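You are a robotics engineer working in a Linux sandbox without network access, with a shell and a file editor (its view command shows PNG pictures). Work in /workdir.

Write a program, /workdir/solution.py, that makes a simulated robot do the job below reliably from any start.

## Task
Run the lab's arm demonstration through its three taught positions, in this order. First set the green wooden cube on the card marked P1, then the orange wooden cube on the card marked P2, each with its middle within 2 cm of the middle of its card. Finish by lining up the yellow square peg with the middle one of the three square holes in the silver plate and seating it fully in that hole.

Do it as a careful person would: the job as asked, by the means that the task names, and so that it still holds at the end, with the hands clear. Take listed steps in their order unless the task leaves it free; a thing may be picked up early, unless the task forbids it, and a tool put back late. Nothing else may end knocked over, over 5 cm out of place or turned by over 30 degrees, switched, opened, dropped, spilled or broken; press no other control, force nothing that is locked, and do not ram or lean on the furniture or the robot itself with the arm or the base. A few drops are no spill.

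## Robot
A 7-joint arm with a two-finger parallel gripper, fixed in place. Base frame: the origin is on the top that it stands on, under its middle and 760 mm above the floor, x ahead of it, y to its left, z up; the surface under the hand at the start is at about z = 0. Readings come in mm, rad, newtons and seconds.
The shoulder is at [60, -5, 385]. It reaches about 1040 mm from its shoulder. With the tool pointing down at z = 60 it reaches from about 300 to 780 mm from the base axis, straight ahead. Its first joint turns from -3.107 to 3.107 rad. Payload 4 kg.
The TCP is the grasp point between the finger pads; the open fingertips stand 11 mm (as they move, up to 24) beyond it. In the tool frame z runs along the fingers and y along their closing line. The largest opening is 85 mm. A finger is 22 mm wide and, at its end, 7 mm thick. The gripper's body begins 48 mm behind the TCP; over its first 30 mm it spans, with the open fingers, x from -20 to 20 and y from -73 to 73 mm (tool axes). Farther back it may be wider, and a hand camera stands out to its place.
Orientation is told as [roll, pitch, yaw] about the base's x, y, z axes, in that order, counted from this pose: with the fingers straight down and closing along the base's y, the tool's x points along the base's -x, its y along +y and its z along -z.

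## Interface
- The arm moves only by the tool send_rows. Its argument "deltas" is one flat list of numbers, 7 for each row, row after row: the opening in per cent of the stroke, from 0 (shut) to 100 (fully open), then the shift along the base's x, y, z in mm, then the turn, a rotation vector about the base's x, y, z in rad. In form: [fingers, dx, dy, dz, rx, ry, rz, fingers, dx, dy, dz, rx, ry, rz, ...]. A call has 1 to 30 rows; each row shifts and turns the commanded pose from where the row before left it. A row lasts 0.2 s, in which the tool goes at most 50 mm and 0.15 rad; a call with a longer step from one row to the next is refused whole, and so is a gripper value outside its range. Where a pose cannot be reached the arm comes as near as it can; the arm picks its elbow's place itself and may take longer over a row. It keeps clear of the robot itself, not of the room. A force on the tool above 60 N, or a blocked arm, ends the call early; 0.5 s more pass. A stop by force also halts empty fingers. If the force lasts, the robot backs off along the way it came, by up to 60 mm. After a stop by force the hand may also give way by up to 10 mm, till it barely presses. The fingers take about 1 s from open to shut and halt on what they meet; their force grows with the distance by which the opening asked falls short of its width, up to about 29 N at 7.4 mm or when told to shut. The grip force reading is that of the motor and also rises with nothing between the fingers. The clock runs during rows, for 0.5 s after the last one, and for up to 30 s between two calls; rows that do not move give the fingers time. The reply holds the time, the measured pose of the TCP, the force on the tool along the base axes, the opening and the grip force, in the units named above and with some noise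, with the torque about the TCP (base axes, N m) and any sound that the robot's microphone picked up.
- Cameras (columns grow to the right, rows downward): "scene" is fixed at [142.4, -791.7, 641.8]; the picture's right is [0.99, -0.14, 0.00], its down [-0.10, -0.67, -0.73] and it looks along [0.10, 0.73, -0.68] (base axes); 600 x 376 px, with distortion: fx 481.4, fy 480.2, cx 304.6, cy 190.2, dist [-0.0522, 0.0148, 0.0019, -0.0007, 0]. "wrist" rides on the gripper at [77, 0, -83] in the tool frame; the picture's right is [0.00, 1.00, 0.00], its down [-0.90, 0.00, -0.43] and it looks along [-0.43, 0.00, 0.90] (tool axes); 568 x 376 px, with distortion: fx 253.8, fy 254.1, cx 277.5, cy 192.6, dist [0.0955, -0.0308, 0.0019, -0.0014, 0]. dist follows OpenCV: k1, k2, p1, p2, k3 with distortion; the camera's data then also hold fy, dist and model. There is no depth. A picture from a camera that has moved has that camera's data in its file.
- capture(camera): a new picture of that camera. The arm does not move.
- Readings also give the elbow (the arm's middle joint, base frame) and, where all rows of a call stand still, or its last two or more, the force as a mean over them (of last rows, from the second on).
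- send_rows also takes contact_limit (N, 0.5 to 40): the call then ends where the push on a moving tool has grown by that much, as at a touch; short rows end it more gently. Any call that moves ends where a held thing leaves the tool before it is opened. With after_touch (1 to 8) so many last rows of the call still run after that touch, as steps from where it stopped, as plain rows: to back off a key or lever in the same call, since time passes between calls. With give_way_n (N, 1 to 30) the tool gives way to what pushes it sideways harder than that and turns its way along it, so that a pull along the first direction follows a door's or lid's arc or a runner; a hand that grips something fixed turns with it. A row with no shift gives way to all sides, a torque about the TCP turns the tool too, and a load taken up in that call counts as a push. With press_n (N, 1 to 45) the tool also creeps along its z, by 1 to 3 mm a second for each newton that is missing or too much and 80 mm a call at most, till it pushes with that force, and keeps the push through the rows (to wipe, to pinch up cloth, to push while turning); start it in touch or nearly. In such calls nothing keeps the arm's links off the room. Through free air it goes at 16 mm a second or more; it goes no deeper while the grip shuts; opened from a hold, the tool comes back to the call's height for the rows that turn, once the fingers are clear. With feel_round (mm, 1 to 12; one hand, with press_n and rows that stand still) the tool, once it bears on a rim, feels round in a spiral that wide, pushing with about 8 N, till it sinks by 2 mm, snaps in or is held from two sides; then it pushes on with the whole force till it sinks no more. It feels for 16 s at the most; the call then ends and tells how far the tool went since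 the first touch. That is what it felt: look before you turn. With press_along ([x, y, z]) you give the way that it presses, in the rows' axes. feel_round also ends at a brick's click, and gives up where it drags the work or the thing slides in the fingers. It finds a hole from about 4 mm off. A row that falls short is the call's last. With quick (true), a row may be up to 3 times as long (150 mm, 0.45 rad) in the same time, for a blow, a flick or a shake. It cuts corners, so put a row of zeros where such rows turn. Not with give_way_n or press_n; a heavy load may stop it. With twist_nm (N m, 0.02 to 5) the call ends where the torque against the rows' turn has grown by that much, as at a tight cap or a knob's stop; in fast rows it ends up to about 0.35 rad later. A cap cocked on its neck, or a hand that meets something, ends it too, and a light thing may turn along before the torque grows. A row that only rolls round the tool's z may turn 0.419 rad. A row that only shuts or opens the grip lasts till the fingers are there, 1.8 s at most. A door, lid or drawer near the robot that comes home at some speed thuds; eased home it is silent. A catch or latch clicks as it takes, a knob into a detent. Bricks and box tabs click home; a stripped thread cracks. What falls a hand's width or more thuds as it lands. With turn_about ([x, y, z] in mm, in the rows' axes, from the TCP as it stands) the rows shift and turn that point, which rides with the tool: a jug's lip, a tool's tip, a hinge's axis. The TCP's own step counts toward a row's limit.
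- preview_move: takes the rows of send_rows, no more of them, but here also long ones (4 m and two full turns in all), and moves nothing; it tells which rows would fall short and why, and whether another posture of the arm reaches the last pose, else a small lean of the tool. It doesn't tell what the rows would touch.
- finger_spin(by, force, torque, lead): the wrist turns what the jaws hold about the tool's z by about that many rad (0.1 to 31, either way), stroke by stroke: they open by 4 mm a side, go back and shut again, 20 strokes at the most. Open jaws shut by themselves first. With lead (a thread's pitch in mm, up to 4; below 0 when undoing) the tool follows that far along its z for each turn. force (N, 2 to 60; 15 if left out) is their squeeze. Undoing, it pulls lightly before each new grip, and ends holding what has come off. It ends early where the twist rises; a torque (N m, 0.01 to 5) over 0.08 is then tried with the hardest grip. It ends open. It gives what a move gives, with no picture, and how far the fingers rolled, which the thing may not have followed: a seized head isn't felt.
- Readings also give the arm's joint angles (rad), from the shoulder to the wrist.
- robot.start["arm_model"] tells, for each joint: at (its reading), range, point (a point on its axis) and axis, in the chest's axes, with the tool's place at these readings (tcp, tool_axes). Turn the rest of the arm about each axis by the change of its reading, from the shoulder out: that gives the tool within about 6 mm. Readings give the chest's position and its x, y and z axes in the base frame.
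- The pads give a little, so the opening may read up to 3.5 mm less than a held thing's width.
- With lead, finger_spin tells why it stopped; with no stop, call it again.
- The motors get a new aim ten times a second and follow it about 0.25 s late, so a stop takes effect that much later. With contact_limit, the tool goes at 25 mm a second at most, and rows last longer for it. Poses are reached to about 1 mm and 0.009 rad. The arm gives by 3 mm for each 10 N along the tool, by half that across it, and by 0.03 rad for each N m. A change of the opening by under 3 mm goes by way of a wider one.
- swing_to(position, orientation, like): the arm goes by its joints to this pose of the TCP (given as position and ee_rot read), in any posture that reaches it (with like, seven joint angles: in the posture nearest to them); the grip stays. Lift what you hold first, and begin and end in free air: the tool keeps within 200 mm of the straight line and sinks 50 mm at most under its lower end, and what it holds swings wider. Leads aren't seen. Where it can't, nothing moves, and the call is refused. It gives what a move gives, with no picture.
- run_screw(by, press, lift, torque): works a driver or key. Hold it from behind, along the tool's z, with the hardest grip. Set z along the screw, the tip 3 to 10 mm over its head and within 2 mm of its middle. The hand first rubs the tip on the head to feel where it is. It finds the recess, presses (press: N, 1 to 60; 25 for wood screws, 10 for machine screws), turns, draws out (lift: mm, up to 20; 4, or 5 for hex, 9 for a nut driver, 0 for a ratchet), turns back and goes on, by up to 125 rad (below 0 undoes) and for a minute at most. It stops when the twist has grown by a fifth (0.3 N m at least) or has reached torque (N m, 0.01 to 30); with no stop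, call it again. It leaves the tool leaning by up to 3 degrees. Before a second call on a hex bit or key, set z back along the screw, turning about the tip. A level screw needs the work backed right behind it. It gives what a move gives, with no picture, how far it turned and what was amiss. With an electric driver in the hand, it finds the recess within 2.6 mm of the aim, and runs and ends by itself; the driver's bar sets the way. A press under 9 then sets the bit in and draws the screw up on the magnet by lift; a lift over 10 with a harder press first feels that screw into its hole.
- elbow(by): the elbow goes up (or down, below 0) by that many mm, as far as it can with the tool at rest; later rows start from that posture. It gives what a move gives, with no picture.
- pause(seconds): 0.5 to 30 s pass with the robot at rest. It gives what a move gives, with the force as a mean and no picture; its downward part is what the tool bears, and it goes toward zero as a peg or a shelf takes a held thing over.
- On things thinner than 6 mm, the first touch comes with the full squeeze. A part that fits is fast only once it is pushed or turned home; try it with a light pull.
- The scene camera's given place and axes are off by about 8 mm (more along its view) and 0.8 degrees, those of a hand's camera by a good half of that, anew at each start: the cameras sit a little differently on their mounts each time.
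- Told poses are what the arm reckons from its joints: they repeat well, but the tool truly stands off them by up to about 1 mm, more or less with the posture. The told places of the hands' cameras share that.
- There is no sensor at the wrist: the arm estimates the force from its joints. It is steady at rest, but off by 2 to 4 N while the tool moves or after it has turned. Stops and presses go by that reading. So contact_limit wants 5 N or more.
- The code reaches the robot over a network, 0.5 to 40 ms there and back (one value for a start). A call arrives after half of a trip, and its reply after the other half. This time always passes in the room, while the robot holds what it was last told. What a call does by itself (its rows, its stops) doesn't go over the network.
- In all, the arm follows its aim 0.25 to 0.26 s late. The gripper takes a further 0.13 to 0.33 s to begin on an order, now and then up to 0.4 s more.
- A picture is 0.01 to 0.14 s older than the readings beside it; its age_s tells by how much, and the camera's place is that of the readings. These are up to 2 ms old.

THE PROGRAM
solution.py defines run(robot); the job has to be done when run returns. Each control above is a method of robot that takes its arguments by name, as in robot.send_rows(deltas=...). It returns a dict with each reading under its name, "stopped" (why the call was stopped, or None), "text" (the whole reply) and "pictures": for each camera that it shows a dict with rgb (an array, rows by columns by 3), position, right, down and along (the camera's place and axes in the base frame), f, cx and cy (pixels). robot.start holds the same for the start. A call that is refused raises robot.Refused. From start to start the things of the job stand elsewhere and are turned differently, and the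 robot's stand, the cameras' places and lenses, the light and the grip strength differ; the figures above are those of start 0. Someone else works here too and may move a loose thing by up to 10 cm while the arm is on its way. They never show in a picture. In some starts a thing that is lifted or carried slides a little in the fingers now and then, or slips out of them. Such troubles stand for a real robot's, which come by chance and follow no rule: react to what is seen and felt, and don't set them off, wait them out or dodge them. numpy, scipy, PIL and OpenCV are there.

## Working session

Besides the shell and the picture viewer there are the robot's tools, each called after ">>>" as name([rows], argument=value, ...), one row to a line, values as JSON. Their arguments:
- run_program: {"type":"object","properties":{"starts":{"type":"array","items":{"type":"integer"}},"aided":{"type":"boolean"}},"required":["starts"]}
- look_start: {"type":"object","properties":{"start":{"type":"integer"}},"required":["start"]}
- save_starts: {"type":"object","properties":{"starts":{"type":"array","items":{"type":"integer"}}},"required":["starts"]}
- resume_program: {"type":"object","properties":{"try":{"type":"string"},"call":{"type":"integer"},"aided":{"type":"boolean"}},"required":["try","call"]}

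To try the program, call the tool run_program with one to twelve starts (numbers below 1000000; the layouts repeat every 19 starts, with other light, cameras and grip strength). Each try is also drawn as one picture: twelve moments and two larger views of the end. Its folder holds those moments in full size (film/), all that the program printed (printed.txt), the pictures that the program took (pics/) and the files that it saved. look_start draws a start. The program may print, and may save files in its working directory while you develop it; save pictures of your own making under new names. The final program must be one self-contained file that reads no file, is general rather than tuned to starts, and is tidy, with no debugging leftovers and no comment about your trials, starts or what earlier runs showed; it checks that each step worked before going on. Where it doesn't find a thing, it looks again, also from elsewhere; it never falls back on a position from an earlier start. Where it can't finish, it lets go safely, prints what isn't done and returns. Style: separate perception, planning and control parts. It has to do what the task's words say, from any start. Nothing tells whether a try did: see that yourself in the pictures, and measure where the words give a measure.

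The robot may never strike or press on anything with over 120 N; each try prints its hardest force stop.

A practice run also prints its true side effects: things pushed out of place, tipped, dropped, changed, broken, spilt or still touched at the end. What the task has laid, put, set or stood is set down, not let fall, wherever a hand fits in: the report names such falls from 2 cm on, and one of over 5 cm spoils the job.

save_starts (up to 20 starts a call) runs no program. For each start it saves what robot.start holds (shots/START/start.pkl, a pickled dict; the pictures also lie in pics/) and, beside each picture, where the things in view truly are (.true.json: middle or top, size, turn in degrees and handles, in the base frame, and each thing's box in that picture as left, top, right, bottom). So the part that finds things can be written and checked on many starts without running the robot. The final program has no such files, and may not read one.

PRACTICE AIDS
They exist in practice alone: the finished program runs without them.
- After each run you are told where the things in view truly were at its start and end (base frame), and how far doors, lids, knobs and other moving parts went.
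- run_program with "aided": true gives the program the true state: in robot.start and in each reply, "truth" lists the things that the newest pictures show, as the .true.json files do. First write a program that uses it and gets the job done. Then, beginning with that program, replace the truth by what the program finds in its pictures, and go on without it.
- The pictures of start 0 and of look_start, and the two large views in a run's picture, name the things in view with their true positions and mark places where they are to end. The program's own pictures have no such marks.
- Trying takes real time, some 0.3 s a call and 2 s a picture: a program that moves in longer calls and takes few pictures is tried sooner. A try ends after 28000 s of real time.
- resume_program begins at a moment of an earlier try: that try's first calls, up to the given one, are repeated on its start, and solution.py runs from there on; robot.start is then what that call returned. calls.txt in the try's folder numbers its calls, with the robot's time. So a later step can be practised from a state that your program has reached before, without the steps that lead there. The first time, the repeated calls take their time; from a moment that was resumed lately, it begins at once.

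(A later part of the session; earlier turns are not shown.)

View /workdir/dev/ends_021.png

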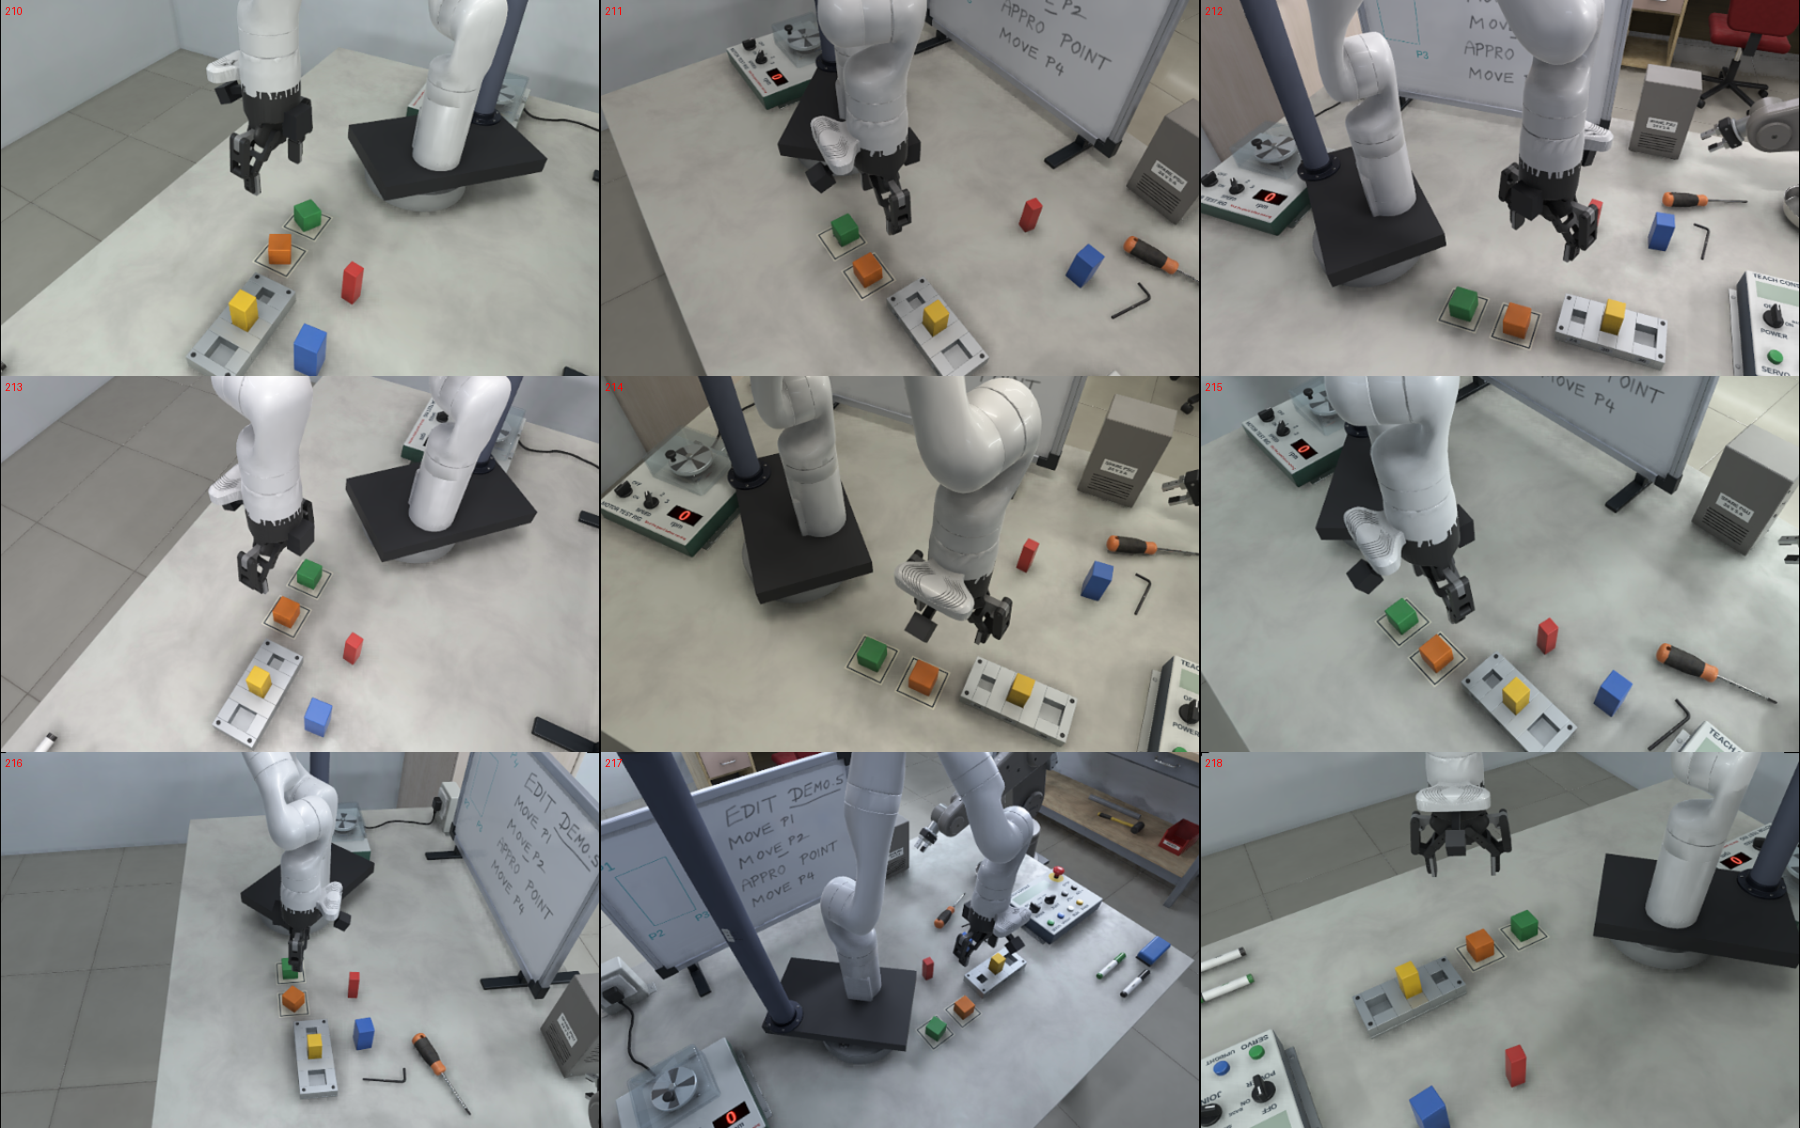

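View /workdir/dev/retry_215.png

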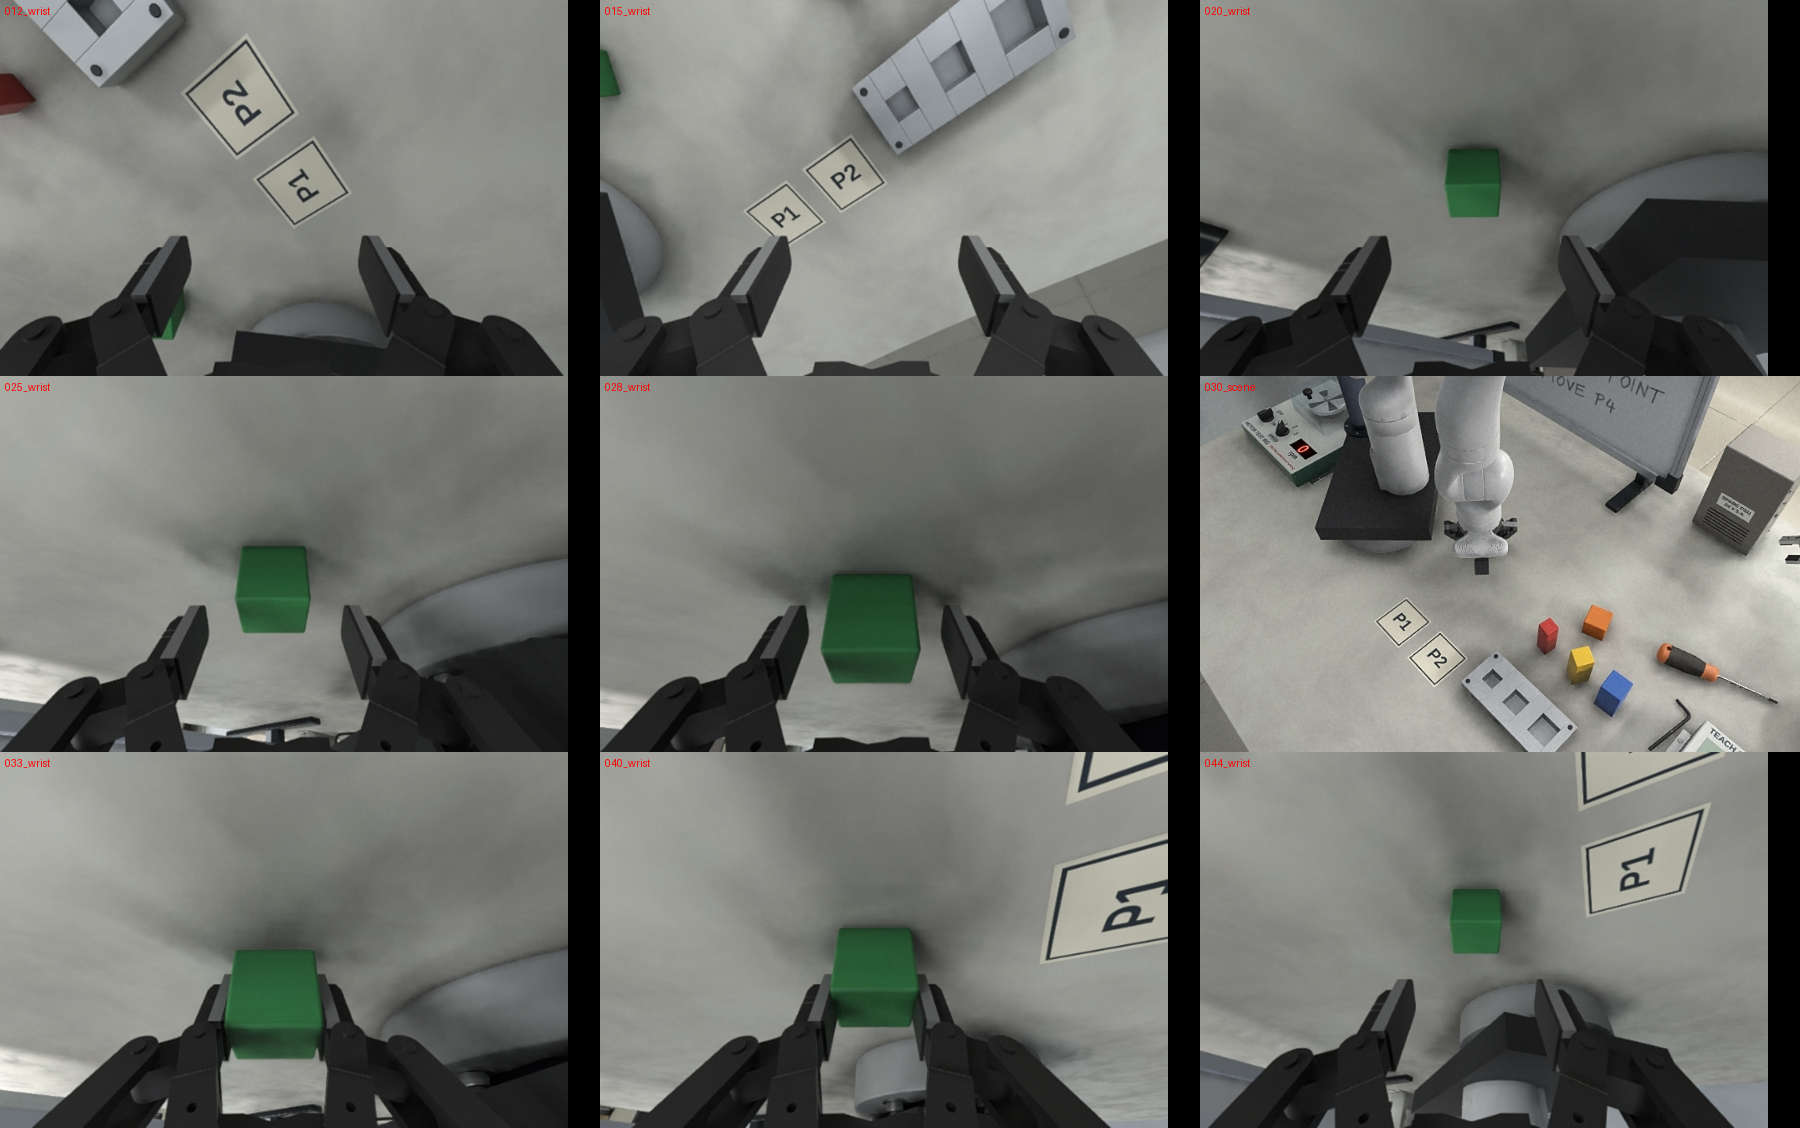

